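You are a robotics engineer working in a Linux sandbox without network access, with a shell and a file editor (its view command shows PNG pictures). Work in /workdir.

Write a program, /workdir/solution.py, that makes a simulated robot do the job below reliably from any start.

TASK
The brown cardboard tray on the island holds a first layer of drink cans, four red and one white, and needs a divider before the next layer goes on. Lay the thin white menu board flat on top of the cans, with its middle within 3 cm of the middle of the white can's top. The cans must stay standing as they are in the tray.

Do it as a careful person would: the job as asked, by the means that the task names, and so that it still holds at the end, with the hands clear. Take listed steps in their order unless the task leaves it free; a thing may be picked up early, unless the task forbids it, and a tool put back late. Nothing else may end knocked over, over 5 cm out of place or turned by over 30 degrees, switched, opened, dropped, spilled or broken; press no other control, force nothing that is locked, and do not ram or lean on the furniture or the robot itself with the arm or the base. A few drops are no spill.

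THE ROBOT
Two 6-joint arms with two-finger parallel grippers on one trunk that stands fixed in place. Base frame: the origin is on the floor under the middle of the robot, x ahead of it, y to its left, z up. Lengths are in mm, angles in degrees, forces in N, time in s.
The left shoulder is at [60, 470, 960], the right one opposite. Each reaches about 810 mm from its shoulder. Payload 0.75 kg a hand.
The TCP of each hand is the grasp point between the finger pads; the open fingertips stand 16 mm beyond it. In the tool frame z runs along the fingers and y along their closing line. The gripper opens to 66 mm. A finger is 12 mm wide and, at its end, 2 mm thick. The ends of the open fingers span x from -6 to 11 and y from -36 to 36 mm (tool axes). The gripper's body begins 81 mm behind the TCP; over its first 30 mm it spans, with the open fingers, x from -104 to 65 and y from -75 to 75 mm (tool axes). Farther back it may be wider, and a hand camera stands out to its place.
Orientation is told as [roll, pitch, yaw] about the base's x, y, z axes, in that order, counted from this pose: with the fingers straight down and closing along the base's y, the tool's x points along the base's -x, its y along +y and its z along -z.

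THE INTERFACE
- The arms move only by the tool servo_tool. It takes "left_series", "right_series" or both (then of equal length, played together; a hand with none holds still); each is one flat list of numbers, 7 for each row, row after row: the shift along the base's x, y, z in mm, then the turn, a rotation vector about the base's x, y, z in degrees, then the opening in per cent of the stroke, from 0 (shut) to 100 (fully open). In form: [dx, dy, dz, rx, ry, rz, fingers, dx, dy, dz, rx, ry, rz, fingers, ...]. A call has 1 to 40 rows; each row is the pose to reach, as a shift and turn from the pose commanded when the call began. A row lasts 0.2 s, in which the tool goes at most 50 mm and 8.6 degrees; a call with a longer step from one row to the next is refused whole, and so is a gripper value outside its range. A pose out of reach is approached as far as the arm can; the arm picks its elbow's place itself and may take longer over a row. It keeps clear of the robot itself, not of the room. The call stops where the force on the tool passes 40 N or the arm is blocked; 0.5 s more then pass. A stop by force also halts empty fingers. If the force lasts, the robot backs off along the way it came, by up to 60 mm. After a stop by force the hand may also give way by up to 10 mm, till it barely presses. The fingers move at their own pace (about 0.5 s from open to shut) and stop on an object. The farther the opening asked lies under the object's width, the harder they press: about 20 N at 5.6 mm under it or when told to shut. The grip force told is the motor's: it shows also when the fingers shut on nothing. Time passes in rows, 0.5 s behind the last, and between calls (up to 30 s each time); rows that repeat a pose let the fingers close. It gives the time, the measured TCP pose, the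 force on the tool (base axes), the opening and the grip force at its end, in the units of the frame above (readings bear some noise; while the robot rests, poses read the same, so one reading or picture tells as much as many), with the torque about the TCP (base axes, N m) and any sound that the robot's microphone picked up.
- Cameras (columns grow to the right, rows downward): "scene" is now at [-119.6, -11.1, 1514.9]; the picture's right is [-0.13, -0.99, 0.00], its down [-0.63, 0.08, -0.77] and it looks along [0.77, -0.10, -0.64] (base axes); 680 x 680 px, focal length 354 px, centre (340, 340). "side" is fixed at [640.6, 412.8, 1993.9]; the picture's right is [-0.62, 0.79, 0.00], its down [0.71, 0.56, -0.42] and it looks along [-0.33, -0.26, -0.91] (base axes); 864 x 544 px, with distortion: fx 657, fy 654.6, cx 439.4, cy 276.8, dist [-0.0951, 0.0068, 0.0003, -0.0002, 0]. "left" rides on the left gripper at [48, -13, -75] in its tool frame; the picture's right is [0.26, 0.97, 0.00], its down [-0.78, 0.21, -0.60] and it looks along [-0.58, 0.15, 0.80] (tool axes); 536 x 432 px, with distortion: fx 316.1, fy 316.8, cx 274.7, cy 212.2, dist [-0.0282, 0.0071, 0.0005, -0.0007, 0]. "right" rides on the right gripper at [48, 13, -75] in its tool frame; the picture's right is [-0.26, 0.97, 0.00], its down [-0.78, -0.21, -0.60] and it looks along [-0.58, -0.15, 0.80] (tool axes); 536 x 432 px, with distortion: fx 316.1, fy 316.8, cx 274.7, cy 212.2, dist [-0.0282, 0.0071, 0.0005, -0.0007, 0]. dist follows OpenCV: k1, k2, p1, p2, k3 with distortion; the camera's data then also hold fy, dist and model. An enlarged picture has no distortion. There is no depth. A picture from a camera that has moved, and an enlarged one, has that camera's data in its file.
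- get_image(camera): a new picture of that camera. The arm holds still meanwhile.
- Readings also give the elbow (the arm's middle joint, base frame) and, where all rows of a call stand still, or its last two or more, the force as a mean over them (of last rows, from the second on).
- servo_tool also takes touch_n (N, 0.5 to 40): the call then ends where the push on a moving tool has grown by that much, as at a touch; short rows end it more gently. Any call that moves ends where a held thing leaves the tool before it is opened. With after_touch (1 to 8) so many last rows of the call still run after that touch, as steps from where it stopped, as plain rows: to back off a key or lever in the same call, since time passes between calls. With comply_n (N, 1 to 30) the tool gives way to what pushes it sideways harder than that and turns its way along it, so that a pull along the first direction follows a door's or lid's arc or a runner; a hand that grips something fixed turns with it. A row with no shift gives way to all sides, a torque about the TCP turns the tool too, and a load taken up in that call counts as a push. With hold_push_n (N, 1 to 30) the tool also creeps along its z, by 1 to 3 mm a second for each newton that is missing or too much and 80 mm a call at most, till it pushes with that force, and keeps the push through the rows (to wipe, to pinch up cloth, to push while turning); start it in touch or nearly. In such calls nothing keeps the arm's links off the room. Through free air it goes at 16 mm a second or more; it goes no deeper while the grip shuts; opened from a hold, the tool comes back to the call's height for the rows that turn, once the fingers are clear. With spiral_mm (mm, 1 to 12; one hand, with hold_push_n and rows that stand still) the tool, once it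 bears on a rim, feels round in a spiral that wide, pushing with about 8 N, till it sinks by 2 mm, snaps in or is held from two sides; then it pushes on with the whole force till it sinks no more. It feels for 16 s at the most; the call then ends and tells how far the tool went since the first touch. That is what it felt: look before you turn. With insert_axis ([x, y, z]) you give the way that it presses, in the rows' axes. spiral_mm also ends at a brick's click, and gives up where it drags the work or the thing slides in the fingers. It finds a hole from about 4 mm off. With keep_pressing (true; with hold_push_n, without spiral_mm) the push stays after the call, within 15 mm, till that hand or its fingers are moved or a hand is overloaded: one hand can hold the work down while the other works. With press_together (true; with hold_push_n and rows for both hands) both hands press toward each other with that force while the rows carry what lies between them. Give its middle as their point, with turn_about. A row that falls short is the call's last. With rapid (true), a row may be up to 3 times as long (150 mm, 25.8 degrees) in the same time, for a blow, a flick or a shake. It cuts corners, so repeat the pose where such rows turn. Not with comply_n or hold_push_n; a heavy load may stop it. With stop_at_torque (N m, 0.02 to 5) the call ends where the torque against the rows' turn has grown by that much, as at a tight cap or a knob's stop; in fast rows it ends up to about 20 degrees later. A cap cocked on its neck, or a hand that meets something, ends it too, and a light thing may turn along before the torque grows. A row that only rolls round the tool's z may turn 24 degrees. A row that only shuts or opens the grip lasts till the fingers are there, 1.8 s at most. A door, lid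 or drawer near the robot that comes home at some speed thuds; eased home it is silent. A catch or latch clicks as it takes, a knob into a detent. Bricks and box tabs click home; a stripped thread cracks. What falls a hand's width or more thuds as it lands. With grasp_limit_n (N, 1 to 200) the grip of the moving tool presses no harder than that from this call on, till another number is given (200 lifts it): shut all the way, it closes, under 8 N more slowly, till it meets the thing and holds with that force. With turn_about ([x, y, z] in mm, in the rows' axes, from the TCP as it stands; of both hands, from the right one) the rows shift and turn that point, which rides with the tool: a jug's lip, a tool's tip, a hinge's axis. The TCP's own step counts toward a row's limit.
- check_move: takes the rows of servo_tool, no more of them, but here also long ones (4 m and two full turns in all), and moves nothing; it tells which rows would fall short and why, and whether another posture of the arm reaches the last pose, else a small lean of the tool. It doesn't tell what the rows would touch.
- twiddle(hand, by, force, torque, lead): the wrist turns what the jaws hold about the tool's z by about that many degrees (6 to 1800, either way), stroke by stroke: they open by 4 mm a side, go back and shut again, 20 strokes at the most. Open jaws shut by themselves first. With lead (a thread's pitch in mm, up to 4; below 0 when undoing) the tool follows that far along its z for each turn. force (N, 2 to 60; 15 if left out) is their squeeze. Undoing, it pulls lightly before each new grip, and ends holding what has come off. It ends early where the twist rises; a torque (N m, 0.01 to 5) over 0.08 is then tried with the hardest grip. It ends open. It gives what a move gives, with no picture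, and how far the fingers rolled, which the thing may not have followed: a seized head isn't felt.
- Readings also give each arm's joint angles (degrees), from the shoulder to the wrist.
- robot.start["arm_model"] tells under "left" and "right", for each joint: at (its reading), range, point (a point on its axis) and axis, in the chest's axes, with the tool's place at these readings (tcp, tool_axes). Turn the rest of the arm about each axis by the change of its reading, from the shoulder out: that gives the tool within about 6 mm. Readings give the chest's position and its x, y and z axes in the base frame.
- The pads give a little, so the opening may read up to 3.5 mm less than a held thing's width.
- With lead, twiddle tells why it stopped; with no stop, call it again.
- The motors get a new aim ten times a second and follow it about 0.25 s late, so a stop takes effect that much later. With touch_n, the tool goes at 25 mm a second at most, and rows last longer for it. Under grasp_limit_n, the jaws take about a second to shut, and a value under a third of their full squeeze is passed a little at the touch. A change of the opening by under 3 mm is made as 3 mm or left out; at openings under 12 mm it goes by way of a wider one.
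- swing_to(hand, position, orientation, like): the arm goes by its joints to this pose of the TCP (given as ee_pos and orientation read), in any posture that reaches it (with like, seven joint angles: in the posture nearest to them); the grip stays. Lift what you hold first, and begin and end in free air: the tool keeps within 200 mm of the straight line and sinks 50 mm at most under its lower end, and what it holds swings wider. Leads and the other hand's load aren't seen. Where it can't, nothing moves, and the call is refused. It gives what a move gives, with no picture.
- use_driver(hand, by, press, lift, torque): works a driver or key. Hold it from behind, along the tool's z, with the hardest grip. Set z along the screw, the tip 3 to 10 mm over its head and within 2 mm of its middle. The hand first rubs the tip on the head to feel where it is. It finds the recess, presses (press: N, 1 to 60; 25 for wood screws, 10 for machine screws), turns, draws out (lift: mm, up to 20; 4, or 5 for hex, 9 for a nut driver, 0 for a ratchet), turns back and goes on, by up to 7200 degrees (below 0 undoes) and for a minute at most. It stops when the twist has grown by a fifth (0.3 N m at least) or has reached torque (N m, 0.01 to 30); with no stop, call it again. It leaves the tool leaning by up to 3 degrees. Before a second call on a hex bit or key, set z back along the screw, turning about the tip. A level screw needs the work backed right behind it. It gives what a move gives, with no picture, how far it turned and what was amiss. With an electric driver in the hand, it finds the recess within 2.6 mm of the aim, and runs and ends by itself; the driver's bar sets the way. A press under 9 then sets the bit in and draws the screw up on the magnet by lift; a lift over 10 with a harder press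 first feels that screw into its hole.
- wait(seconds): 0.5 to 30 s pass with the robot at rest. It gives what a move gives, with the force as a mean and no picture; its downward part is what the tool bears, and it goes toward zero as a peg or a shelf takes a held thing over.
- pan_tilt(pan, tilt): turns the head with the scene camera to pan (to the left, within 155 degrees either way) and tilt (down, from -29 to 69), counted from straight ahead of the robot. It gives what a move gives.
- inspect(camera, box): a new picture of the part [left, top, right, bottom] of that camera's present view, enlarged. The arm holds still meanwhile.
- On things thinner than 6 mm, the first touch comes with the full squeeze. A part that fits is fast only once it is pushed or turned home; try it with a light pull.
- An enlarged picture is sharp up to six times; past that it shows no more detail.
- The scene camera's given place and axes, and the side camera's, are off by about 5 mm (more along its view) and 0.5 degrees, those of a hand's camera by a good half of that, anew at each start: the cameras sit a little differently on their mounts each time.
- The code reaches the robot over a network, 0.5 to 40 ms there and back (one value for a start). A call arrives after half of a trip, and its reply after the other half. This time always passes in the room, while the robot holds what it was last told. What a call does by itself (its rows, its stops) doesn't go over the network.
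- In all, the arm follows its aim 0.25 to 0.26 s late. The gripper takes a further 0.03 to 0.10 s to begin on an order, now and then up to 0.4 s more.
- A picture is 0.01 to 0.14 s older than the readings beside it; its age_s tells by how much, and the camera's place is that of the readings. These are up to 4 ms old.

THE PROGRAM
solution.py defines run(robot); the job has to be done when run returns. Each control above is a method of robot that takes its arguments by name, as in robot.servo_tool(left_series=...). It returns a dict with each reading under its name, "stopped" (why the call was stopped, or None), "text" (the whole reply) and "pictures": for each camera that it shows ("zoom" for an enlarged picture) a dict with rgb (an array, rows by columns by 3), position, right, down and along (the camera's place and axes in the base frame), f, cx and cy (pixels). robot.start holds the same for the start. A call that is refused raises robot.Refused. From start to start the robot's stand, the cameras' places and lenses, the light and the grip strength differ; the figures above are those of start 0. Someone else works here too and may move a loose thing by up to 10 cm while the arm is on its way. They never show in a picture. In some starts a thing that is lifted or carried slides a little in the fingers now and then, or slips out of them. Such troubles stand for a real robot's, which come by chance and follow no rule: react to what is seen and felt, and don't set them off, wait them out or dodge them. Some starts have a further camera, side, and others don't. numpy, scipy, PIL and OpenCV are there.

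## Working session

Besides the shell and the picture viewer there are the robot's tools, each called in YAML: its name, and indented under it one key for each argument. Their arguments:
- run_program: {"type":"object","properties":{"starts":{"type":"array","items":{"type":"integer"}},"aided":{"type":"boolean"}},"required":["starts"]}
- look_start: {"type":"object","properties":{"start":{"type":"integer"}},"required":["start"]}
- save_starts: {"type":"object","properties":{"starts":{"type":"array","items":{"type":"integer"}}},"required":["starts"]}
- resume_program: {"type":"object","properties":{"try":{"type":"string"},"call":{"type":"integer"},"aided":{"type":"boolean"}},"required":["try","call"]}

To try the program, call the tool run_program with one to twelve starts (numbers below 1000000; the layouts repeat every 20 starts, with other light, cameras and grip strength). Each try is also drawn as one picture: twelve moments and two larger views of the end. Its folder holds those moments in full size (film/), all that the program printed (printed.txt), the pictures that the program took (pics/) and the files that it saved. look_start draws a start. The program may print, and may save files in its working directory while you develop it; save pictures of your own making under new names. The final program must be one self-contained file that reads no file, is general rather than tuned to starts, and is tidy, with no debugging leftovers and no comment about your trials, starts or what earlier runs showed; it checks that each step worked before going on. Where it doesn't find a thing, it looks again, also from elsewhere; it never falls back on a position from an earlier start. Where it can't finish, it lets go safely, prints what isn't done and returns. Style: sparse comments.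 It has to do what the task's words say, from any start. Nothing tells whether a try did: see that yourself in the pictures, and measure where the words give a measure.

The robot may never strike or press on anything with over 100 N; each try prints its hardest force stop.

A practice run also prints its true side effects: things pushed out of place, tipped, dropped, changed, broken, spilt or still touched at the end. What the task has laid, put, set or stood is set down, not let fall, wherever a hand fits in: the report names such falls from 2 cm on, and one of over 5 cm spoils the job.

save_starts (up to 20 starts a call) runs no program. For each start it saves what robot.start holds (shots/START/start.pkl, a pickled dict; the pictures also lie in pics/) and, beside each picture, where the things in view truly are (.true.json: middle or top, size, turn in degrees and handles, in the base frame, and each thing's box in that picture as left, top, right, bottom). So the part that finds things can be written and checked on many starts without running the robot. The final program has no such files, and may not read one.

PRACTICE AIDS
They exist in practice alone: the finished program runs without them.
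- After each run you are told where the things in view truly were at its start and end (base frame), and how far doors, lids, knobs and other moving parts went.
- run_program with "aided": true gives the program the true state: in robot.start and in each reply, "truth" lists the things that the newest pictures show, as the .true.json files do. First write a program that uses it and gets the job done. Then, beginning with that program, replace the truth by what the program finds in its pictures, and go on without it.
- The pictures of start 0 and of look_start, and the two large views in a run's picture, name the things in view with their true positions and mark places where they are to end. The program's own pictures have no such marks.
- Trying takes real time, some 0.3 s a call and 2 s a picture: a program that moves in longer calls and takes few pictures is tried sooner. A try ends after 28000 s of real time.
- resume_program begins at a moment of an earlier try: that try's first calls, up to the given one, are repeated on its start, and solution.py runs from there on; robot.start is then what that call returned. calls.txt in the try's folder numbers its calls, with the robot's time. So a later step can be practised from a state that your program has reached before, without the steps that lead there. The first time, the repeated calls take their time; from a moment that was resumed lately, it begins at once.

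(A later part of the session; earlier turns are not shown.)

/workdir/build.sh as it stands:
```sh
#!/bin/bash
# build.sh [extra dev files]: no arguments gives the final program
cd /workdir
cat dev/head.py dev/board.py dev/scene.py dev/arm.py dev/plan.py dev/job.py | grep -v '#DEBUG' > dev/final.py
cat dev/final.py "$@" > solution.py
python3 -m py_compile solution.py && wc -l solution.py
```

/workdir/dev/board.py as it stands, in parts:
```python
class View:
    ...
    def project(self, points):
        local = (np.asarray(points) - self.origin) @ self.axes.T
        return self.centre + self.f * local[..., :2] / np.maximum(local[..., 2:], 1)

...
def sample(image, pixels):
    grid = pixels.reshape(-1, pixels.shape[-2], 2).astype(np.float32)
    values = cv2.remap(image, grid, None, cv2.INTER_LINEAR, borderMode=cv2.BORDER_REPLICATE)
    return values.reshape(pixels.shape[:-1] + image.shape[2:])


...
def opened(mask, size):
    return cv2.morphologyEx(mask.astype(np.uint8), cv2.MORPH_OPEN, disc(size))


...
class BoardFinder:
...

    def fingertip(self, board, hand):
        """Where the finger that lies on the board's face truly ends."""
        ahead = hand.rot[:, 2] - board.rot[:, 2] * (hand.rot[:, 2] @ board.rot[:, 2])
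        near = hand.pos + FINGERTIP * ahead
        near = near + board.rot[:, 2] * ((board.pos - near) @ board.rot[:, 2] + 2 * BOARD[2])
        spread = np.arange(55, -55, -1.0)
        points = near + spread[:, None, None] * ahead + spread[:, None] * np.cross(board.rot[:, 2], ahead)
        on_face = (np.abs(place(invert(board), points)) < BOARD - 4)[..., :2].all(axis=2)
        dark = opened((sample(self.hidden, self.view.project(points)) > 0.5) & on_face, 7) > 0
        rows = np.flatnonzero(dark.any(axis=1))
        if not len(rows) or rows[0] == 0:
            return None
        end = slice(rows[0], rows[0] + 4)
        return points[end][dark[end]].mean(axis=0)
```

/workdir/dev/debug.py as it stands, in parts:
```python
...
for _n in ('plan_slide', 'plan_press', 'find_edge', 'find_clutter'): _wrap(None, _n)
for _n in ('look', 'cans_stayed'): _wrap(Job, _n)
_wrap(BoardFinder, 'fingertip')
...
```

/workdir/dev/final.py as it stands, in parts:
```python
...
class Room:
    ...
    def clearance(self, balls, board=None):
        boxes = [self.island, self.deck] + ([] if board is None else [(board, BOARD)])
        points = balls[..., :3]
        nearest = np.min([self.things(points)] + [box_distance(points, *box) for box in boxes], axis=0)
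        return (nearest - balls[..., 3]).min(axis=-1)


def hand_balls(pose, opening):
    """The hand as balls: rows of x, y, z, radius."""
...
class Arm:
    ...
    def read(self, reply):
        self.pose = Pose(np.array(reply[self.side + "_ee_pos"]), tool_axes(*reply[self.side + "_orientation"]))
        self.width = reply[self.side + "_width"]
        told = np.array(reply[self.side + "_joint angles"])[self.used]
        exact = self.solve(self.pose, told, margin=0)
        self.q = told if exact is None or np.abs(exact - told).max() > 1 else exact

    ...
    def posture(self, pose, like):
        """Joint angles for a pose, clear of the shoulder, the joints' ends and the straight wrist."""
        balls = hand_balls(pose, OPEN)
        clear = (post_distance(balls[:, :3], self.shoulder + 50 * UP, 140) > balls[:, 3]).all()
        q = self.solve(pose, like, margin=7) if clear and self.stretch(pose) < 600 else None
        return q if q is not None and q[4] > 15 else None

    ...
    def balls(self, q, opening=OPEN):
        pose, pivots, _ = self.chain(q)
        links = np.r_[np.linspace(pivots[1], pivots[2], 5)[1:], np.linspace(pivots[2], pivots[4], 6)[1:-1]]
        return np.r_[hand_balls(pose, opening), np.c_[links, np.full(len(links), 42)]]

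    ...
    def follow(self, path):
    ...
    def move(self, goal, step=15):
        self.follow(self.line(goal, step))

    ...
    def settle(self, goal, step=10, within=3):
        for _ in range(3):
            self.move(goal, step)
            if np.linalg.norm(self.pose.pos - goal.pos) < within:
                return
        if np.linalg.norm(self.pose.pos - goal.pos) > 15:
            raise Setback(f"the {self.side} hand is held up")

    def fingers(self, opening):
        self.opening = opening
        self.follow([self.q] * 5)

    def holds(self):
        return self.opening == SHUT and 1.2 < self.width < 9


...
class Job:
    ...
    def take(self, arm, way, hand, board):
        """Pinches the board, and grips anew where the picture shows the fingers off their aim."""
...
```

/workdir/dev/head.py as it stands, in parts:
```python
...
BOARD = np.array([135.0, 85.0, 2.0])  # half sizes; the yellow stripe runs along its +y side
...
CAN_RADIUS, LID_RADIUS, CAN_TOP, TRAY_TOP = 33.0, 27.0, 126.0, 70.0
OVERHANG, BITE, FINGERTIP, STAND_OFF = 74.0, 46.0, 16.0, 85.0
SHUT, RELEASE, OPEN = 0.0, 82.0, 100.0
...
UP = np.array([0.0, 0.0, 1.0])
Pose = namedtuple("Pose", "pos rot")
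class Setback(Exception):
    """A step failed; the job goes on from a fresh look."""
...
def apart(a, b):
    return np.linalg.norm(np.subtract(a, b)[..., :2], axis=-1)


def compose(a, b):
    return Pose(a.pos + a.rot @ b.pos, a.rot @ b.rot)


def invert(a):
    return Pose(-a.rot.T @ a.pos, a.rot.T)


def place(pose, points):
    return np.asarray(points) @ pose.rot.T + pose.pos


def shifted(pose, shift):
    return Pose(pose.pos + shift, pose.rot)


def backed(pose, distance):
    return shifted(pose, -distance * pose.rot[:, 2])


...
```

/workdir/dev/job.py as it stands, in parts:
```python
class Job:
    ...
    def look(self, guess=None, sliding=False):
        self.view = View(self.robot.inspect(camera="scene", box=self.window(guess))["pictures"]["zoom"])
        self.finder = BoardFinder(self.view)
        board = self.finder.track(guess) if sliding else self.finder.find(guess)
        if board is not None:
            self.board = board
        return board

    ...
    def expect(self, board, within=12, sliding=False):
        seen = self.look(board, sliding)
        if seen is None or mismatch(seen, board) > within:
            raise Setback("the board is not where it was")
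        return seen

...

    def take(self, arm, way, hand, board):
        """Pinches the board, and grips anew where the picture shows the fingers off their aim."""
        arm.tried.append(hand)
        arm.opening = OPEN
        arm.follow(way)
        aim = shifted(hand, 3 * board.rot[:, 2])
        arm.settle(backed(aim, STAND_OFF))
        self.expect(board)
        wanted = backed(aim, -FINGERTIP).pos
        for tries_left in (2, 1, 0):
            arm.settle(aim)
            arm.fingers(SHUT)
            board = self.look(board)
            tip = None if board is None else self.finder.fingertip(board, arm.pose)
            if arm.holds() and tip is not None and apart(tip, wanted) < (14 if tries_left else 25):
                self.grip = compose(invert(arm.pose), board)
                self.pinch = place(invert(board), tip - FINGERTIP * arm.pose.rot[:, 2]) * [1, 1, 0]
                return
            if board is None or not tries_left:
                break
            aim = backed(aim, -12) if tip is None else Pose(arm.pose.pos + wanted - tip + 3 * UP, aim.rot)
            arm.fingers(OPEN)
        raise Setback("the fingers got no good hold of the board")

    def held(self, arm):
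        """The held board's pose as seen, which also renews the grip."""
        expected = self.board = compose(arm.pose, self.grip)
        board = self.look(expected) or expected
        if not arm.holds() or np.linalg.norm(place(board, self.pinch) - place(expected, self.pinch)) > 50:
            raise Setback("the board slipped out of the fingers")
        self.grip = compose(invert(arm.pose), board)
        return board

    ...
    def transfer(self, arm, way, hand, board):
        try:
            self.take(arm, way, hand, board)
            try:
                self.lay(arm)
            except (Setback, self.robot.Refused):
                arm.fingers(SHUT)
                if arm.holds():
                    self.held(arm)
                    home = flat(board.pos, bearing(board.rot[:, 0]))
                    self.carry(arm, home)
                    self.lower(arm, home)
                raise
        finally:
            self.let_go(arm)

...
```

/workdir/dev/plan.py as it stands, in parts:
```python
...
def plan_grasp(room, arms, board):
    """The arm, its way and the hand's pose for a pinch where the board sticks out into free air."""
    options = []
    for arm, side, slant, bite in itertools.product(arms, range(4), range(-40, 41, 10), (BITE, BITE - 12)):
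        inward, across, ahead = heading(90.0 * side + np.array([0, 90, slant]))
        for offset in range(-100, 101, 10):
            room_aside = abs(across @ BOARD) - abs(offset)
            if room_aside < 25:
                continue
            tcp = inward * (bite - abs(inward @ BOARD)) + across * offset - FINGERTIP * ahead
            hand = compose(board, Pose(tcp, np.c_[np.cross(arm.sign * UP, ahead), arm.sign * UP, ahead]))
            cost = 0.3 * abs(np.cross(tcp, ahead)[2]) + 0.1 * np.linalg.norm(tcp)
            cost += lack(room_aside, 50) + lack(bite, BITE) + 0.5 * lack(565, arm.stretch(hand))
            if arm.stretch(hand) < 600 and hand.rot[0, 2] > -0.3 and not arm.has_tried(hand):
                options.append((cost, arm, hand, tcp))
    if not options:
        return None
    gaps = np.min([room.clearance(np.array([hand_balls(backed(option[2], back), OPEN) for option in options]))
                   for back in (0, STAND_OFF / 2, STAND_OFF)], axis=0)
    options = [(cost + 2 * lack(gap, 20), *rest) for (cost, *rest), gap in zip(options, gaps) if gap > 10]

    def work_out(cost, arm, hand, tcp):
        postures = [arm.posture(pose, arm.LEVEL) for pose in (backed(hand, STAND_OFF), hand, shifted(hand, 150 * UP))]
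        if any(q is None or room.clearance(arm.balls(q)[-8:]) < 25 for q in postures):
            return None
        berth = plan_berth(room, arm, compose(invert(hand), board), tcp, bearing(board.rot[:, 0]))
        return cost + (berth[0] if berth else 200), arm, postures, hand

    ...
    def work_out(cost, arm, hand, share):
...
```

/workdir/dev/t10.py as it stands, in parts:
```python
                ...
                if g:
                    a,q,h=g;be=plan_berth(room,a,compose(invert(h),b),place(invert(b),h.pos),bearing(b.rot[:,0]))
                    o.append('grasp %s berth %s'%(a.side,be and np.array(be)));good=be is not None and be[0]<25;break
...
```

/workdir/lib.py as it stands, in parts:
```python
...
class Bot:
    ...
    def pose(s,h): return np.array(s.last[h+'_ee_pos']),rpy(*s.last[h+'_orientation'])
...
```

View /workdir/runs/017_start133588/film.png

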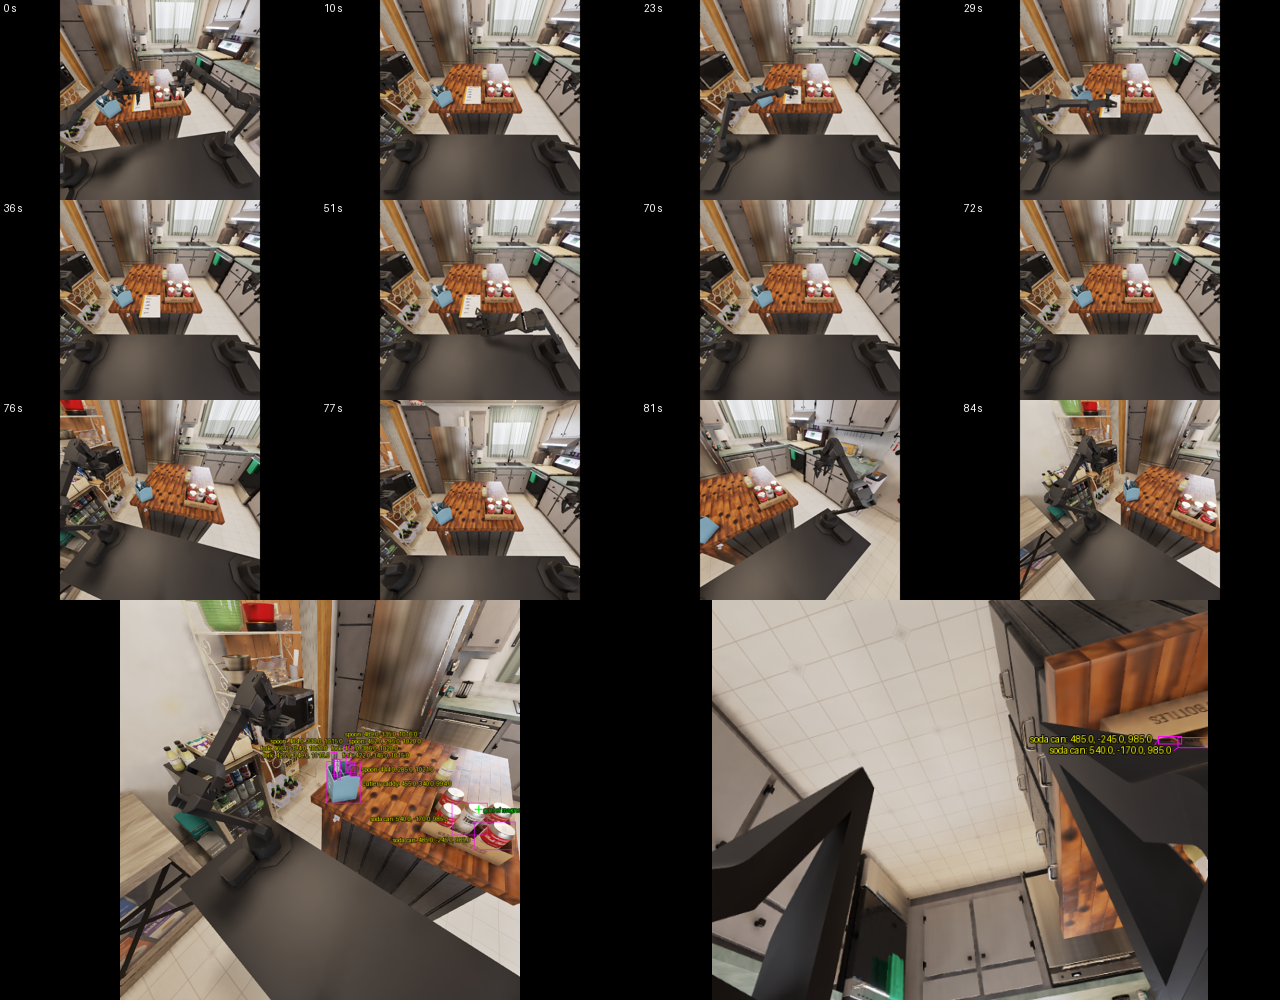

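```bash
cd /workdir && cp solution.py final_v1.py && cat runs/017_start133588/calls.txt | tr '\n' ';' | cut -c1-1500; ls runs/017_start133588/pics | grep zoom.png | tr '\n' ' '; ./build.sh dev/debug.py
```

```text
1 4.8 s servo_tool;2 8.6 s servo_tool;3 9.7 s pan_tilt;4 9.7 s get_image;5 9.8 s inspect;6 11.1 s check_move;7 11.2 s check_move;8 17.6 s servo_tool;9 17.6 s inspect;10 18.8 s servo_tool;11 19.8 s servo_tool;12 21.1 s servo_tool;13 22.2 s servo_tool;14 23.4 s servo_tool;15 24.5 s servo_tool;16 24.5 s inspect;17 28.6 s servo_tool;18 28.6 s inspect;19 30.6 s servo_tool;20 36.3 s servo_tool;21 36.3 s get_image;22 36.4 s inspect;23 37.3 s check_move;24 45.8 s servo_tool;25 46.5 s servo_tool;26 47.3 s servo_tool;27 47.3 s inspect;28 49.8 s servo_tool;29 50.5 s servo_tool;30 51.2 s servo_tool;31 53.2 s servo_tool;32 53.2 s inspect;33 55.3 s servo_tool;34 56.4 s servo_tool;35 57.3 s servo_tool;36 58.6 s servo_tool;37 59.9 s servo_tool;38 61.3 s servo_tool;39 70.0 s servo_tool;40 70.8 s servo_tool;41 70.8 s get_image;42 70.9 s inspect;43 71.5 s get_image;44 71.5 s inspect;45 73.4 s pan_tilt;46 73.4 s get_image;47 73.5 s inspect;48 75.6 s pan_tilt;49 75.6 s get_image;50 75.7 s inspect;51 77.4 s pan_tilt;52 77.4 s get_image;53 77.4 s inspect;54 79.3 s pan_tilt;55 79.4 s get_image;56 79.4 s inspect;57 81.5 s pan_tilt;58 81.5 s get_image;59 81.5 s inspect;60 84.0 s pan_tilt;61 84.0 s get_image;62 84.0 s inspect;
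006_zoom.png 011_zoom.png 019_zoom.png 022_zoom.png 027_zoom.png 033_zoom.png 039_zoom.png 051_zoom.png 053_zoom.png 056_zoom.png 059_zoom.png 062_zoom.png 065_zoom.png 068_zoom.png 071_zoom.png 1103 solution.py
```

run_program:
  starts: [133588]
  aided: true

```text
start 133588: the program ran to its end; ended at 84 s after 62 calls; force stops 1, the hardest at 40 N; side effects: menu board on the floor; menu board was dropped, not set down; picture: runs/018_start133588/film.png
truly, at the start (base frame, mm): magnetic menu board middle [560.0, 80.0, 922.0], turned -90.0 degrees; soda can middle [540.0, -170.0, 985.0], turned -90.0 degrees; soda can middle [485.0, -245.0, 985.0], turned -90.0 degrees; spoon middle [444.0, 285.0, 1021.0], turned -132.0 degrees; soda can middle [485.0, -95.0, 985.0], turned -90.0 degrees; spoon middle [452.0, 295.0, 1020.0], turned -132.0 degrees; fork middle [422.0, 345.0, 1015.0], turned 48.0 degrees; fork middle [425.0, 349.0, 1015.0], turned 48.0 degrees; spoon middle [484.0, 330.0, 1015.0], turned -132.0 degrees; spoon middle [489.0, 335.0, 1016.0], turned -132.0 degrees; cardboard tray middle [540.0, -170.0, 955.0], turned -90.0 degrees; cutlery caddy middle [455.0, 340.0, 994.0], turned -42.0 degrees; soda can middle [595.0, -245.0, 985.0], turned -90.0 degrees; fork middle [458.0, 386.0, 1020.0], turned 48.0 degrees; soda can middle [595.0, -95.0, 985.0], turned -90.0 degrees; fork middle [466.0, 394.0, 1020.0], turned 47.0 degrees
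truly, at the end (base frame, mm): magnetic menu board middle [282.0, 128.0, 28.0], turned -166.0 degrees; soda can middle [540.0, -170.0, 985.0], turned -90.0 degrees; fork middle [422.0, 345.0, 1015.0], turned 48.0 degrees; fork middle [425.0, 349.0, 1015.0], turned 48.0 degrees; fork middle [458.0, 386.0, 1020.0], turned 48.0 degrees; fork middle [466.0, 394.0, 1020.0], turned 47.0 degrees; spoon middle [444.0, 285.0, 1021.0], turned -132.0 degrees; spoon middle [452.0, 295.0, 1020.0], turned -132.0 degrees; spoon middle [484.0, 330.0, 1015.0], turned -132.0 degrees; spoon middle [489.0, 335.0, 1016.0], turned -132.0 degrees; cutlery caddy middle [455.0, 340.0, 994.0], turned -42.0 degrees; soda can middle [485.0, -245.0, 985.0], turned -90.0 degrees
Looking again: the right arm was stopped: stopped in row 3 (right hand): the force on the tool passed its limit at 40 N (the readings are from after the stop); the commanded pose is now the measured one.
Not done: the board does not lie centred on the cans, as the menu board cannot be found.
```

```bash
cd /workdir && grep -v find_clutter runs/018_start133588/log.txt | cut -c1-190 | head -52; python3 - <<'E'
import cv2,numpy as np,glob
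d='/workdir/runs/018_start133588/pics/'
ims=[cv2.imread(d+f)[200:600,60:460] for f in('027_zoom.png','033_zoom.png','039_zoom.png')]
cv2.imwrite('/workdir/pics/a.png',cv2.resize(np.hstack(ims),None,fx=1.3,fy=1.3))
E
```

```text
  0.0 park ()
  4.8    #1 left 21 [ 240.3  486.  1215.5] F [ 6.5 -0.4 12.8] w 66.0   
  8.5    #2 right 16 [ 241.  -486.8 1212.4] F [ 7.5  0.8 11.1] w 66.0   
  9.7 look -> <[568.3  75.4 922.6] y-0.3 t0.2> 0.2s [([560.0, 80.0, 922.0], 0.0, 0)]
  9.7 find_edge -> ([358.   75.4 920.6] [ 1. -0. -0.]) 0.1s 
  9.7 cans True [ 546.5 -174.  1046.6]
  9.7 slide (<[568.3  75.4 922.6] y-0.3 t0.2>)
  9.7    check every row is in reach
  9.7 plan_slide -> [-149.     1.2    0. ] 0.7s 
  9.7    check every row is in reach
  9.7 plan_press -> (left [29] <[547.9  78.  938.4] y-13.4 t138.0> 1.0) 0.1s 
 17.8    #8 left 29 [543.5  79.8 977.3] F [-8.   6.7  1.6] w 0.0   
 17.8 look -> <[568.2  75.3 922.6] y-0.3 t0.2> 0.1s [([560.0, 80.0, 922.0], 0.0, 0)]
 17.8 touch_down (left <[547.9  78.  938.4] y-13.4 t138.0>)
 19.0    #10 left 3 [548.7  79.2 962.6] F [ 3.3 -4.9  6.3] w 0.0   
 20.1    #11 left 3 [548.9  80.5 955.5] F [ 3.6 -4.5  6. ] w 0.0   
 21.1    #12 left 2 [549.1  80.4 950.6] F [ 3.7 -4.4  6.7] w 0.0   
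 22.2    #13 left 3 [549.3  80.7 943.5] F [ 3.1 -4.2  6.1] w 0.0   
 23.4    #14 left 3 [550.4  80.  942.7] F [ 2.2 -3.1  7.6] w 0.0   
 24.3    #15 left 2 [551.8  79.3 942.1] F [  9.3 -10.7  13.5] w 0.0   
 24.3 look -> <[571.4  74.  922.6] y-0.3 t0.2> 0.1s [([563.0, 79.0, 922.0], 0.0, 0)]
 28.4    #17 left 17 [399.4  83.8 942.7] F [  8.7 -13.5  -1.4] w 0.0   
 28.4 look -> <[419.   80.  922.6] y0.0 t0.2> 0.1s [([411.0, 84.0, 922.0], 0.0, 0)]
 30.4    #19 left 7 [ 398.7   82.5 1003.7] F [-0.3  1.  -8.8] w 0.0   
 30.4 park ()
 36.1    #20 left 25 [ 241.   485.8 1219.2] F [ 7.9  0.3 10.8] w 0.0   
 36.1 look -> <[418.8  80.4 922.6] y-0.1 t0.2> 0.1s [([411.0, 84.0, 922.0], 0.0, 0)]
 36.1 cans True [ 546.5 -174.  1046.6]
 36.1    check every row is in reach
 36.1 take (right <[314.7  45.1 922.6] y19.9 t90.0> <[418.8  80.4 922.6] y-0.1 t0.2>)
 45.6    #24 right 40 [204.7  17.9 958.6] F [-1.4  3.8  3.7] w 66.0   
 46.5    #25 right 2 [234.   14.  922.9] F [-0.9  2.5  4.2] w 66.0   
 47.3    #26 right 1 [235.4  15.8 924.3] F [ -0.1 -11.6   3.9] w 66.0   
 47.3 look -> <[419.   80.4 922.6] y-0.1 t0.3> 0.1s [([411.0, 84.0, 922.0], 0.0, 0)]
 49.8    #28 right 9 [310.7  48.1 919.2] F [-11.2 -20.1   7.2] w 65.8   
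 50.5    #29 right 1 [311.2  48.8 919.2] F [ -5.8  13.  -13.9] w 66.0   
 51.5    #30 right 1 [310.8  47.2 921.3] F [ -3.4  17.8 -14.9] w 66.0   
 53.4    #31 right 5 [322.2  40.5 930.4] F [ 1.2  7.3 -9. ] w 3.0   
 53.4 look -> <[432.3  71.9 927.7] y-1.4 t2.5> 0.2s [([424.0, 76.0, 927.0], -1.0, 3)]
 53.4 fingertip -> [364.7  13.3 934.4] 0.0s 
 55.5    #33 right 5 [321.   41.1 959.4] F [ -6.5 -10.3   9.6] w 64.4   
 56.6    #34 right 7 [320.7  43.3 959.2] F [-2.7  8.1  0.2] w 64.8 stopped in row 3 (right hand): the force on the tool passed its limit at 40 N (the readings are from after the stop); the c
 56.6 let_go (right)
 57.5    #35 right 2 [307.   38.4 955.2] F [ 2.7 15.7 -9. ] w 65.8   
 58.7    #36 right 3 [288.5  33.  961. ] F [ 2.4 14.8 -9. ] w 65.8   
 60.0    #37 right 4 [263.8  24.9 960.4] F [ 2.3 15.  -8.4] w 65.8   
 61.4    #38 right 4 [239.3  18.7 960.4] F [ 1.3 14.8 -7.5] w 65.8   
 61.4 PRINT Looking again: the right arm was stopped: stopped in row 3 (right hand): the force on the tool passed its limit at 40 N (the readings are from after the stop); the commanded pose
 61.4 park ()
 70.0    #39 right 40 [ 245.3 -467.2 1220.2] F [ 6.9  1.1 12. ] w 65.6  ['thud'] 
 70.8    #40 right 1 [ 240.9 -486.1 1208.8] F [ 5.9  0.7 11.8] w 65.6   
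 70.8 look -> None 0.6s [([282.0, 128.0, 28.0], -77.0, 162)]
```

View /workdir/pics/a.png

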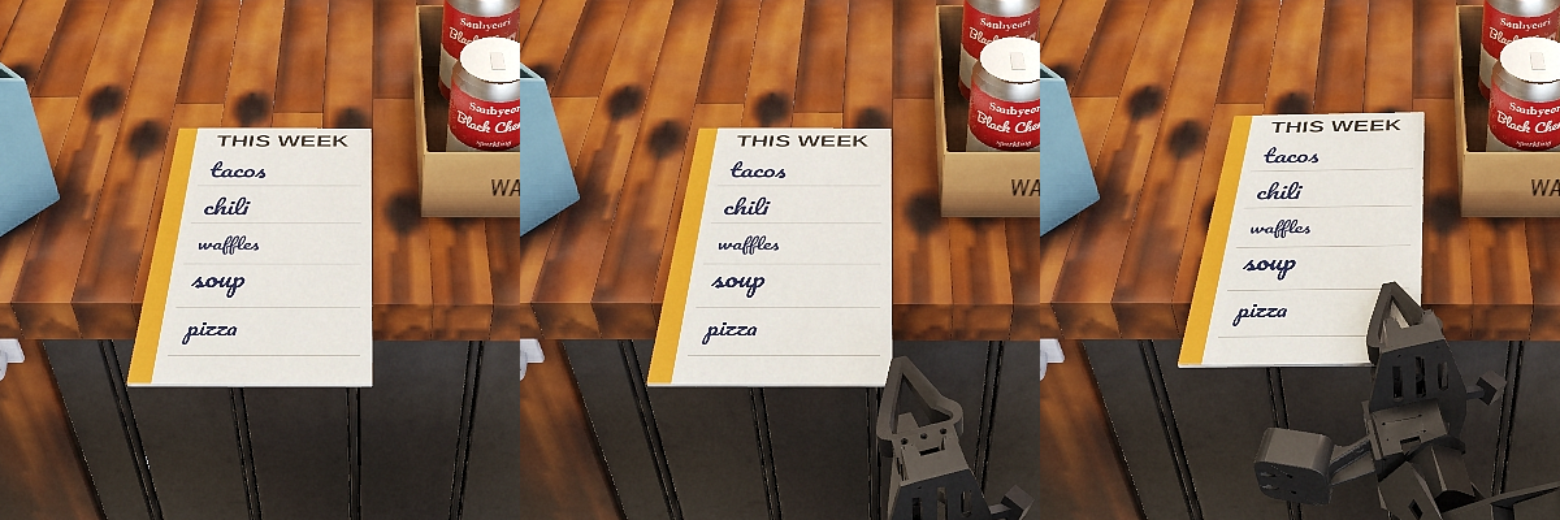

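```bash
cd /workdir && cat > dev/t14.py <<'E'
import re,glob,numpy as np
np.set_printoptions(precision=0,suppress=True,linewidth=160)
A=lambda s:np.array(s.split(),float)
rows={}
for f in sorted(glob.glob('/workdir/runs/01[0123568]_*/log.txt')):
    L=open(f).read().split('\n');take=None
    for i,l in enumerate(L):
        m=re.search(r' take \((\w+) <\[(.*?)\] y(\S+) t(\S+)>',l)
        if m: take=m if abs(float(m.group(4))-90)<3 else None
        m=re.search(r'fingertip -> \[(.*?)\]',l)
        if m and take:
            h=A(re.search(r'\[(.*?)\]',L[i-2]).group(1));y=np.radians(float(take.group(3)))
            e=A(m.group(1))-h-16*np.array([np.cos(y),np.sin(y),0]);e[2]-=4
            rows.setdefault((take.group(1),f.split('start')[-1].split('/')[0]),e);take=None
for side in('left','right'):
    E=np.array([e for k,e in rows.items() if k[0]==side]);print(side,len(E),'mean',E.mean(0),'sd',E.std(0),'min',E.min(0),'max',E.max(0))
    print(' x',np.sort(E[:,0]));print(' y',np.sort(E[:,1]));print(' z',np.sort(E[:,2]))
E
python3 dev/t14.py; grep -c 'fingertip -> None' runs/01[0123568]_*/log.txt | grep -v ':0'
```

```text
left 36 mean [-1.  2. -2.] sd [ 9. 16.  8.] min [-21. -34. -18.] max [12. 41. 13.]
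 x [-21. -20. -19. -15. -14. -13. -10.  -9.  -8.  -8.  -7.  -7.  -5.  -5.  -4.  -1.   0.   1.   1.   1.   4.   5.   5.   5.   6.   6.   6.   6.   7.   7.   8.
   9.  10.  11.  11.  12.]
 y [-34. -32. -29. -20. -15.  -9.  -7.  -6.  -6.  -5.  -5.  -5.  -5.  -3.  -2.  -2.   1.   2.   2.   2.   3.   3.   4.   8.  12.  13.  15.  16.  17.  17.  18.
  19.  20.  22.  23.  41.]
 z [-18. -15. -12. -11. -10. -10. -10.  -9.  -8.  -8.  -8.  -6.  -6.  -6.  -6.  -5.  -4.  -3.  -2.  -2.  -1.   1.   1.   2.   2.   2.   2.   4.   4.   5.   5.
   7.   8.  10.  12.  13.]
right 17 mean [-1. -8.  1.] sd [14. 12.  8.] min [-22. -33. -18.] max [27. 14. 16.]
 x [-22. -21. -15. -15. -10.  -6.  -3.  -2.  -1.   1.   3.   3.   5.  11.  18.  20.  27.]
 y [-33. -26. -25. -15. -12. -11. -11.  -8.  -7.  -6.  -5.  -5.  -5.  -1.   4.  11.  14.]
 z [-18.  -8.  -6.  -5.  -4.  -4.  -2.  -1.  -0.   0.   4.   5.   6.   8.   8.   9.  16.]
```

```bash
cd /workdir && cp -r dev dev_bak2 && python3 - <<'E'
def sub(f, a, b):
    s=open(f).read(); assert s.count(a)==1,(f,a,s.count(a)); open(f,'w').write(s.replace(a,b))
sub('dev/head.py','OVERHANG, BITE, FINGERTIP, STAND_OFF = 74.0, 46.0, 16.0, 85.0','OVERHANG, BITE, FINGERTIP, STAND_OFF, HOVER = 74.0, 46.0, 16.0, 85.0, 55.0')
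B='dev/board.py'
s=open(B).read()
i=s.index('    def fingertip(self')
s=s[:i]+'''    def fingertip(self, board, hand, height=2 * BOARD[2]):
        """Where the fingers truly end, given their height over the board that they show against."""
        normal = board.rot[:, 2]
        ahead = hand.rot[:, 2] - normal * (hand.rot[:, 2] @ normal)
        near = hand.pos + FINGERTIP * ahead
        near = near + normal * ((board.pos - near) @ normal + height)
        spread = np.arange(65, -65, -1.0)
        points = near + spread[:, None, None] * ahead + spread[:, None] * np.cross(normal, ahead)
        eye = place(invert(board), self.view.origin)
        backdrop = eye + (place(invert(board), points) - eye) * (eye[2] - BOARD[2]) / (eye[2] - height)
        on_face = (np.abs(backdrop) < BOARD - 4)[..., :2].all(axis=2)
        dark = opened((sample(self.hidden, self.view.project(points)) > 0.5) & on_face, 7) > 0
        rows = np.flatnonzero(dark.any(axis=1))
        if not len(rows) or rows[0] == 0:
            return None
        end = slice(rows[0], rows[0] + 4)
        return points[end][dark[end]].mean(axis=0)


'''
open(B,'w').write(s)
P='dev/plan.py'
sub(P,'''    """The arm, its way and the hand's pose for a pinch where the board sticks out into free air."""''',
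'''    """The arm, its way to a hover over the board and the hand's pose for a pinch where it sticks out."""''')
sub(P,'''                options.append((cost, arm, hand, tcp))
''','''                hover = shifted(hand, board.rot @ (HOVER * UP - 0.7 * offset * across))
                options.append((cost, arm, hand, tcp, hover))
''')
sub(P,'''    def work_out(cost, arm, hand, tcp):
        postures = [arm.posture(pose, arm.LEVEL) for pose in (backed(hand, STAND_OFF), hand, shifted(hand, 150 * UP))]
        if any(q is None or room.clearance(arm.balls(q)[-8:]) < 25 for q in postures):
            return None
''','''    def work_out(cost, arm, hand, tcp, hover):
        poses = [hover, backed(hand, STAND_OFF), hand, shifted(hand, 150 * UP)]
        postures = [arm.posture(pose, arm.LEVEL) for pose in poses]
        if any(q is None or room.clearance(arm.balls(q)[-8:]) < 25 for q in postures):
            return None
        if room.clearance(hand_balls(hover, SHUT), board) < 10:
            return None
''')
J='dev/job.py'
s=open(J).read()
i=s.index('    def take(self'); j=s.index('    def held(self')
s=s[:i]+'''    def sight(self, arm, board):
        """How far along the board's face the hovering fingertips lie from where they are read."""
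        self.expect(board)
        told = backed(arm.pose, -FINGERTIP).pos
        tip = self.finder.fingertip(board, arm.pose, (told - board.pos) @ board.rot[:, 2])
        if tip is None:
            raise Setback("the fingertips do not show against the board")
        return tip - told

    def line_up(self, arm, way, hand, board):
        """Brings the open fingers before the board's rim and gives the pose that they are to pinch at."""
        arm.tried.append(hand)
        arm.opening = SHUT
        arm.follow(way)
        aim = shifted(hand, 3 * board.rot[:, 2] - self.sight(arm, board))
        arm.move(shifted(backed(aim, STAND_OFF), HOVER * board.rot[:, 2]))
        arm.opening = OPEN
        arm.settle(backed(aim, STAND_OFF))
        self.expect(board)
        return aim

    def take(self, arm, aim, wanted, board):
        """Pinches the board, and grips anew where the picture shows the fingertips off the wanted spot."""
        for tries_left in (2, 1, 0):
            arm.settle(aim)
            arm.fingers(SHUT)
            board = self.look(board)
            tip = None if board is None else self.finder.fingertip(board, arm.pose)
            if tip is None:
                break
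            if arm.holds() and apart(tip, wanted) < (14 if tries_left else 25):
                self.grip = compose(invert(arm.pose), board)
                self.pinch = place(invert(board), tip - FINGERTIP * arm.pose.rot[:, 2]) * [1, 1, 0]
                return
            if tries_left:
                aim = Pose(arm.pose.pos + wanted - tip + 3 * UP, aim.rot)
                arm.fingers(OPEN)
        raise Setback("the fingers got no good hold of the board")

'''+s[j:]
open(J,'w').write(s)
sub(J,'''        try:
            self.take(arm, way, hand, board)
''','''        aim = self.line_up(arm, way, hand, board)
        try:
            self.take(arm, aim, backed(hand, -FINGERTIP).pos + 3 * board.rot[:, 2], board)
''')
sub('dev/debug.py',"for _n in ('look', 'cans_stayed')","for _n in ('look', 'cans_stayed', 'sight')")
E
./build.sh dev/debug.py; sed -i 's/a,q,h=g;/a,q,h=g[:3];/' dev/t10.py; (python3 dev/t10.py 2 013_start27 013_start28 & python3 dev/t10.py 3 013_start29 013_start30; wait)
```

```text
1126 solution.py
013_start29 30 30 41
013_start30 30 30 40
013_start27 30 30 47
013_start28 30 30 44
```

run_program:
  starts: [133588,36,21,26,46,43]
  aided: true

```text
start 133588: the program ran to its end; ended at 88 s after 59 calls; force stops 0; side effects: none; picture: runs/019_start133588/film.png
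truly, at the start (base frame, mm): magnetic menu board middle [560.0, 80.0, 922.0], turned -90.0 degrees; soda can middle [540.0, -170.0, 985.0], turned -90.0 degrees; soda can middle [485.0, -245.0, 985.0], turned -90.0 degrees; spoon middle [444.0, 285.0, 1021.0], turned -132.0 degrees; soda can middle [485.0, -95.0, 985.0], turned -90.0 degrees; spoon middle [452.0, 295.0, 1020.0], turned -132.0 degrees; fork middle [422.0, 345.0, 1015.0], turned 48.0 degrees; fork middle [425.0, 349.0, 1015.0], turned 48.0 degrees; spoon middle [484.0, 330.0, 1015.0], turned -132.0 degrees; spoon middle [489.0, 335.0, 1016.0], turned -132.0 degrees; cardboard tray middle [540.0, -170.0, 955.0], turned -90.0 degrees; cutlery caddy middle [455.0, 340.0, 994.0], turned -42.0 degrees; soda can middle [595.0, -245.0, 985.0], turned -90.0 degrees; fork middle [458.0, 386.0, 1020.0], turned 48.0 degrees; soda can middle [595.0, -95.0, 985.0], turned -90.0 degrees; fork middle [466.0, 394.0, 1020.0], turned 47.0 degrees
truly, at the end (base frame, mm): magnetic menu board middle [537.0, -172.0, 1048.0], turned -106.0 degrees; soda can middle [540.0, -170.0, 985.0], turned -90.0 degrees; fork middle [422.0, 345.0, 1015.0], turned 48.0 degrees; fork middle [425.0, 349.0, 1015.0], turned 48.0 degrees; fork middle [458.0, 386.0, 1020.0], turned 48.0 degrees; fork middle [466.0, 394.0, 1020.0], turned 47.0 degrees; spoon middle [444.0, 285.0, 1021.0], turned -132.0 degrees; spoon middle [452.0, 295.0, 1020.0], turned -132.0 degrees; spoon middle [484.0, 330.0, 1015.0], turned -132.0 degrees; spoon middle [489.0, 335.0, 1016.0], turned -132.0 degrees; cutlery caddy middle [455.0, 340.0, 994.0], turned -42.0 degrees; soda can middle [485.0, -245.0, 985.0], turned -90.0 degrees
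The board lies flat on the cans, 4 mm from the white can's middle.

start 36: the program ran to its end; ended at 92 s after 65 calls; force stops 0; side effects: none; picture: runs/019_start36/film.png
truly, at the start (base frame, mm): magnetic menu board middle [460.0, 130.0, 922.0], turned -90.0 degrees; soda can middle [440.0, -120.0, 985.0], turned -90.0 degrees; soda can middle [385.0, -45.0, 985.0], turned -90.0 degrees; soda can middle [385.0, -195.0, 985.0], turned -90.0 degrees; cardboard tray middle [440.0, -120.0, 955.0], turned -90.0 degrees; spoon middle [344.0, 335.0, 1021.0], turned -132.0 degrees; spoon middle [353.0, 345.0, 1020.0], turned -132.0 degrees; soda can middle [495.0, -45.0, 985.0], turned -90.0 degrees; soda can middle [495.0, -195.0, 985.0], turned -90.0 degrees; spoon middle [384.0, 380.0, 1015.0], turned -132.0 degrees; spoon middle [389.0, 385.0, 1016.0], turned -132.0 degrees; fork middle [322.0, 395.0, 1015.0], turned 48.0 degrees; cutlery caddy middle [355.0, 390.0, 994.0], turned -42.0 degrees
truly, at the end (base frame, mm): magnetic menu board middle [441.0, -115.0, 1048.0], turned -85.0 degrees; soda can middle [440.0, -120.0, 985.0], turned -90.0 degrees; fork middle [358.0, 436.0, 1020.0], turned 48.0 degrees; fork middle [325.0, 399.0, 1015.0], turned 48.0 degrees; fork middle [322.0, 395.0, 1015.0], turned 48.0 degrees; fork middle [366.0, 444.0, 1020.0], turned 47.0 degrees; spoon middle [353.0, 345.0, 1020.0], turned -132.0 degrees; spoon middle [344.0, 335.0, 1021.0], turned -132.0 degrees; spoon middle [389.0, 385.0, 1016.0], turned -132.0 degrees; spoon middle [384.0, 380.0, 1015.0], turned -132.0 degrees; cutlery caddy middle [355.0, 390.0, 994.0], turned -42.0 degrees; soda can middle [385.0, -195.0, 985.0], turned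 -90.0 degrees
The board lies flat on the cans, 5 mm from the white can's middle.

start 21: the program ran to its end; ended at 96 s after 66 calls; force stops 0; side effects: none; picture: runs/019_start21/film.png
truly, at the start (base frame, mm): magnetic menu board middle [560.0, 180.0, 922.0], turned -90.0 degrees; soda can middle [540.0, -70.0, 985.0], turned -90.0 degrees; spoon middle [444.0, 385.0, 1021.0], turned -132.0 degrees; soda can middle [485.0, -145.0, 985.0], turned -90.0 degrees; spoon middle [453.0, 394.0, 1020.0], turned -132.0 degrees; soda can middle [485.0, 5.0, 985.0], turned -90.0 degrees; fork middle [422.0, 445.0, 1015.0], turned 48.0 degrees; spoon middle [484.0, 430.0, 1015.0], turned -132.0 degrees; fork middle [425.0, 448.0, 1015.0], turned 48.0 degrees; spoon middle [489.0, 435.0, 1016.0], turned -132.0 degrees; cutlery caddy middle [455.0, 440.0, 994.0], turned -42.0 degrees; cardboard tray middle [540.0, -70.0, 955.0], turned -90.0 degrees; fork middle [458.0, 486.0, 1020.0], turned 48.0 degrees; soda can middle [595.0, -145.0, 985.0], turned -90.0 degrees; fork middle [466.0, 494.0, 1020.0], turned 47.0 degrees; soda can middle [595.0, 5.0, 985.0], turned -90.0 degrees
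truly, at the end (base frame, mm): magnetic menu board middle [539.0, -69.0, 1048.0], turned -105.0 degrees; soda can middle [540.0, -70.0, 985.0], turned -90.0 degrees; fork middle [422.0, 445.0, 1015.0], turned 48.0 degrees; fork middle [425.0, 448.0, 1015.0], turned 48.0 degrees; spoon middle [444.0, 385.0, 1021.0], turned -132.0 degrees; spoon middle [453.0, 395.0, 1020.0], turned -132.0 degrees; fork middle [458.0, 486.0, 1020.0], turned 48.0 degrees; fork middle [466.0, 494.0, 1020.0], turned 47.0 degrees; spoon middle [484.0, 430.0, 1015.0], turned -132.0 degrees; spoon middle [489.0, 435.0, 1016.0], turned -132.0 degrees; cutlery caddy middle [455.0, 440.0, 994.0], turned -42.0 degrees
truly, parts that move: island top near drawer slides from 0 (shut) to 390 (open) mm: 0 at the start, 0 to 0 on the way, 0 at the end
The board lies flat on the cans, 4 mm from the white can's middle.

start 26: the program ran to its end; ended at 83 s after 58 calls; force stops 0; side effects: none; picture: runs/019_start26/film.png
truly, at the start (base frame, mm): magnetic menu board middle [510.0, 180.0, 922.0], turned -90.0 degrees; soda can middle [490.0, -70.0, 985.0], turned -90.0 degrees; soda can middle [435.0, -145.0, 985.0], turned -90.0 degrees; soda can middle [435.0, 5.0, 985.0], turned -90.0 degrees; fork middle [416.0, 494.0, 1020.0], turned 47.0 degrees; fork middle [408.0, 486.0, 1020.0], turned 48.0 degrees; fork middle [375.0, 449.0, 1015.0], turned 48.0 degrees; fork middle [372.0, 445.0, 1015.0], turned 48.0 degrees; cardboard tray middle [490.0, -70.0, 955.0], turned -90.0 degrees; soda can middle [545.0, -145.0, 985.0], turned -90.0 degrees; spoon middle [439.0, 435.0, 1016.0], turned -132.0 degrees; soda can middle [545.0, 5.0, 985.0], turned -90.0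 degrees; spoon middle [434.0, 430.0, 1015.0], turned -132.0 degrees; cutlery caddy middle [405.0, 440.0, 994.0], turned -42.0 degrees; spoon middle [402.0, 395.0, 1020.0], turned -132.0 degrees; spoon middle [394.0, 385.0, 1021.0], turned -132.0 degrees
truly, at the end (base frame, mm): magnetic menu board middle [495.0, -72.0, 1048.0], turned -106.0 degrees; soda can middle [490.0, -70.0, 985.0], turned -90.0 degrees; fork middle [372.0, 445.0, 1015.0], turned 48.0 degrees; fork middle [375.0, 449.0, 1015.0], turned 48.0 degrees; spoon middle [394.0, 385.0, 1021.0], turned -132.0 degrees; spoon middle [402.0, 395.0, 1020.0], turned -132.0 degrees; fork middle [408.0, 486.0, 1020.0], turned 48.0 degrees; fork middle [416.0, 494.0, 1020.0], turned 47.0 degrees; spoon middle [434.0, 430.0, 1015.0], turned -132.0 degrees; spoon middle [439.0, 435.0, 1016.0], turned -132.0 degrees; cutlery caddy middle [405.0, 440.0, 994.0], turned -42.0 degrees
The board lies flat on the cans, 1 mm from the white can's middle.

start 46: the program ran to its end; ended at 89 s after 59 calls; force stops 0; side effects: none; picture: runs/019_start46/film.png
truly, at the start (base frame, mm): magnetic menu board middle [510.0, 180.0, 922.0], turned -90.0 degrees; soda can middle [490.0, -70.0, 985.0], turned -90.0 degrees; soda can middle [435.0, -145.0, 985.0], turned -90.0 degrees; soda can middle [435.0, 5.0, 985.0], turned -90.0 degrees; cardboard tray middle [490.0, -70.0, 955.0], turned -90.0 degrees; spoon middle [394.0, 385.0, 1021.0], turned -132.0 degrees; soda can middle [545.0, -145.0, 985.0], turned -90.0 degrees; soda can middle [545.0, 5.0, 985.0], turned -90.0 degrees; spoon middle [402.0, 395.0, 1020.0], turned -132.0 degrees; spoon middle [434.0, 430.0, 1015.0],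 turned -132.0 degrees; fork middle [372.0, 445.0, 1015.0], turned 48.0 degrees; spoon middle [439.0, 435.0, 1016.0], turned -132.0 degrees; cutlery caddy middle [405.0, 440.0, 994.0], turned -42.0 degrees; fork middle [408.0, 486.0, 1020.0], turned 48.0 degrees; fork middle [416.0, 494.0, 1020.0], turned 47.0 degrees
truly, at the end (base frame, mm): magnetic menu board middle [489.0, -70.0, 1048.0], turned -93.0 degrees; soda can middle [490.0, -70.0, 985.0], turned -90.0 degrees; fork middle [372.0, 445.0, 1015.0], turned 48.0 degrees; fork middle [375.0, 449.0, 1015.0], turned 48.0 degrees; spoon middle [394.0, 385.0, 1021.0], turned -132.0 degrees; spoon middle [402.0, 395.0, 1020.0], turned -132.0 degrees; fork middle [408.0, 486.0, 1020.0], turned 48.0 degrees; fork middle [416.0, 494.0, 1020.0], turned 47.0 degrees; spoon middle [434.0, 430.0, 1015.0], turned -132.0 degrees; spoon middle [439.0, 435.0, 1016.0], turned -132.0 degrees; cutlery caddy middle [405.0, 440.0, 994.0], turned -42.0 degrees
The board lies flat on the cans, 2 mm from the white can's middle.

start 43: the program ran to its end; ended at 90 s after 60 calls; force stops 0; side effects: none; picture: runs/019_start43/film.png
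truly, at the start (base frame, mm): magnetic menu board middle [460.0, 130.0, 922.0], turned -90.0 degrees; soda can middle [440.0, -120.0, 985.0], turned -90.0 degrees; soda can middle [385.0, -45.0, 985.0], turned -90.0 degrees; soda can middle [385.0, -195.0, 985.0], turned -90.0 degrees; spoon middle [344.0, 335.0, 1021.0], turned -132.0 degrees; spoon middle [352.0, 345.0, 1020.0], turned -132.0 degrees; cardboard tray middle [440.0, -120.0, 955.0], turned -90.0 degrees; soda can middle [495.0, -45.0, 985.0], turned -90.0 degrees; spoon middle [384.0, 380.0, 1015.0], turned -132.0 degrees; spoon middle [389.0, 385.0, 1016.0], turned -132.0 degrees; soda can middle [495.0, -195.0, 985.0], turned -90.0 degrees; fork middle [322.0, 395.0, 1015.0], turned 48.0 degrees; fork middle [325.0, 399.0, 1015.0], turned 48.0 degrees; cutlery caddy middle [355.0, 390.0, 994.0], turned -42.0 degrees; fork middle [358.0, 436.0, 1020.0], turned 48.0 degrees
truly, at the end (base frame, mm): magnetic menu board middle [438.0, -119.0, 1048.0], turned -85.0 degrees; soda can middle [440.0, -120.0, 985.0], turned -90.0 degrees; fork middle [325.0, 399.0, 1015.0], turned 48.0 degrees; fork middle [322.0, 395.0, 1015.0], turned 48.0 degrees; fork middle [358.0, 436.0, 1020.0], turned 48.0 degrees; fork middle [366.0, 444.0, 1020.0], turned 47.0 degrees; spoon middle [352.0, 345.0, 1020.0], turned -132.0 degrees; spoon middle [344.0, 335.0, 1021.0], turned -132.0 degrees; spoon middle [389.0, 385.0, 1016.0], turned -132.0 degrees; spoon middle [384.0, 380.0, 1015.0], turned -132.0 degrees; cutlery caddy middle [355.0, 390.0, 994.0], turned -42.0 degrees; soda can middle [385.0, -195.0, 985.0], turned -90.0 degrees
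The board lies flat on the cans, 3 mm from the white can's middle.
```

```bash
cd /workdir && cat > dev/t15.py <<'E'
import re,glob,sys,numpy as np
np.set_printoptions(precision=0,suppress=True,linewidth=160)
A=lambda s:np.array(s.split(),float)
for f in sorted(glob.glob('/workdir/runs/%s_*/log.txt'%sys.argv[1])):
    T=open(f).read();L=T.split('\n');out=[];edge=A(re.search(r'find_edge -> \(\[(.*?)\]',T).group(1))[0];take=None
    for i,l in enumerate(L):
        m=re.search(r'sight -> \[(.*?)\]',l)
        if m: out.append('sight %s'%A(m.group(1))[:2]);s=A(m.group(1));take=None
        m=re.search(r' take \((\w+) <\[(.*?)\] y(\S+) t(\S+)>',l)
        if m: take=m;out.append(m.group(1))
        m=re.search(r'fingertip -> \[(.*?)\]',l)
        if m and take:
            y=np.radians(float(take.group(3)));ah=16*np.array([np.cos(y),np.sin(y),0]);tip=A(m.group(1))
            h=A(re.search(r'\[(.*?)\]',L[i-2]).group(1))
            out.append('err %s miss %s gap %.0f'%((tip-h-ah-[0,0,4]),(tip-A(take.group(2))-s-ah)[:2],edge-tip[0]))
    F=max(np.linalg.norm(A(m)) for m in re.findall(r'F \[(.*?)\]',T))
    print(f.split('start')[-1].split('/')[0],' | '.join(out),'F%.0f'%F,'none',T.count('-> None'),'body',T.count('would meet'))
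E
python3 dev/t15.py 019; python3 - <<'E'
import cv2,numpy as np,glob
ims=[]
for s in('133588','36','21'):
    d='/workdir/runs/019_start%s/'%s;L=[l for l in open(d+'log.txt') if ' look -> ' in l or 'sight ->' in l]
    k=[i for i,l in enumerate(L) if 'sight ->' in l][0]-1
    ims.append(cv2.imread(sorted(glob.glob(d+'pics/*_zoom.png'))[k])[200:680,0:440])
cv2.imwrite('/workdir/pics/a.png',np.hstack(ims))
E
```

```text
133588 sight [ 28. -32.] | right | err [ 29. -31.  -1.] miss [0. 2.] gap 28 F22 none 0 body 0
21 sight [-5. 18.] | right | err [-21.  14.  15.] miss [-16.  -3.] gap 45 | err [-21.  14.  15.] miss [1. 1.] gap 29 F21 none 0 body 0
26 sight [-14.  -4.] | right | err [-16.  -5.   0.] miss [-1.  0.] gap 31 F26 none 0 body 0
36 sight [-0. 32.] | left | err [ 13.  40. -17.] miss [14.  6.] gap 18 | err [ 14.  38. -18.] miss [ 0. -2.] gap 31 F25 none 0 body 0
43 sight [13. 22.] | left | err [ 7. 18.  9.] miss [-5. -4.] gap 33 F25 none 0 body 0
46 sight [-14.  14.] | right | err [-22.  12.   8.] miss [-9. -1.] gap 39 F22 none 0 body 0
```

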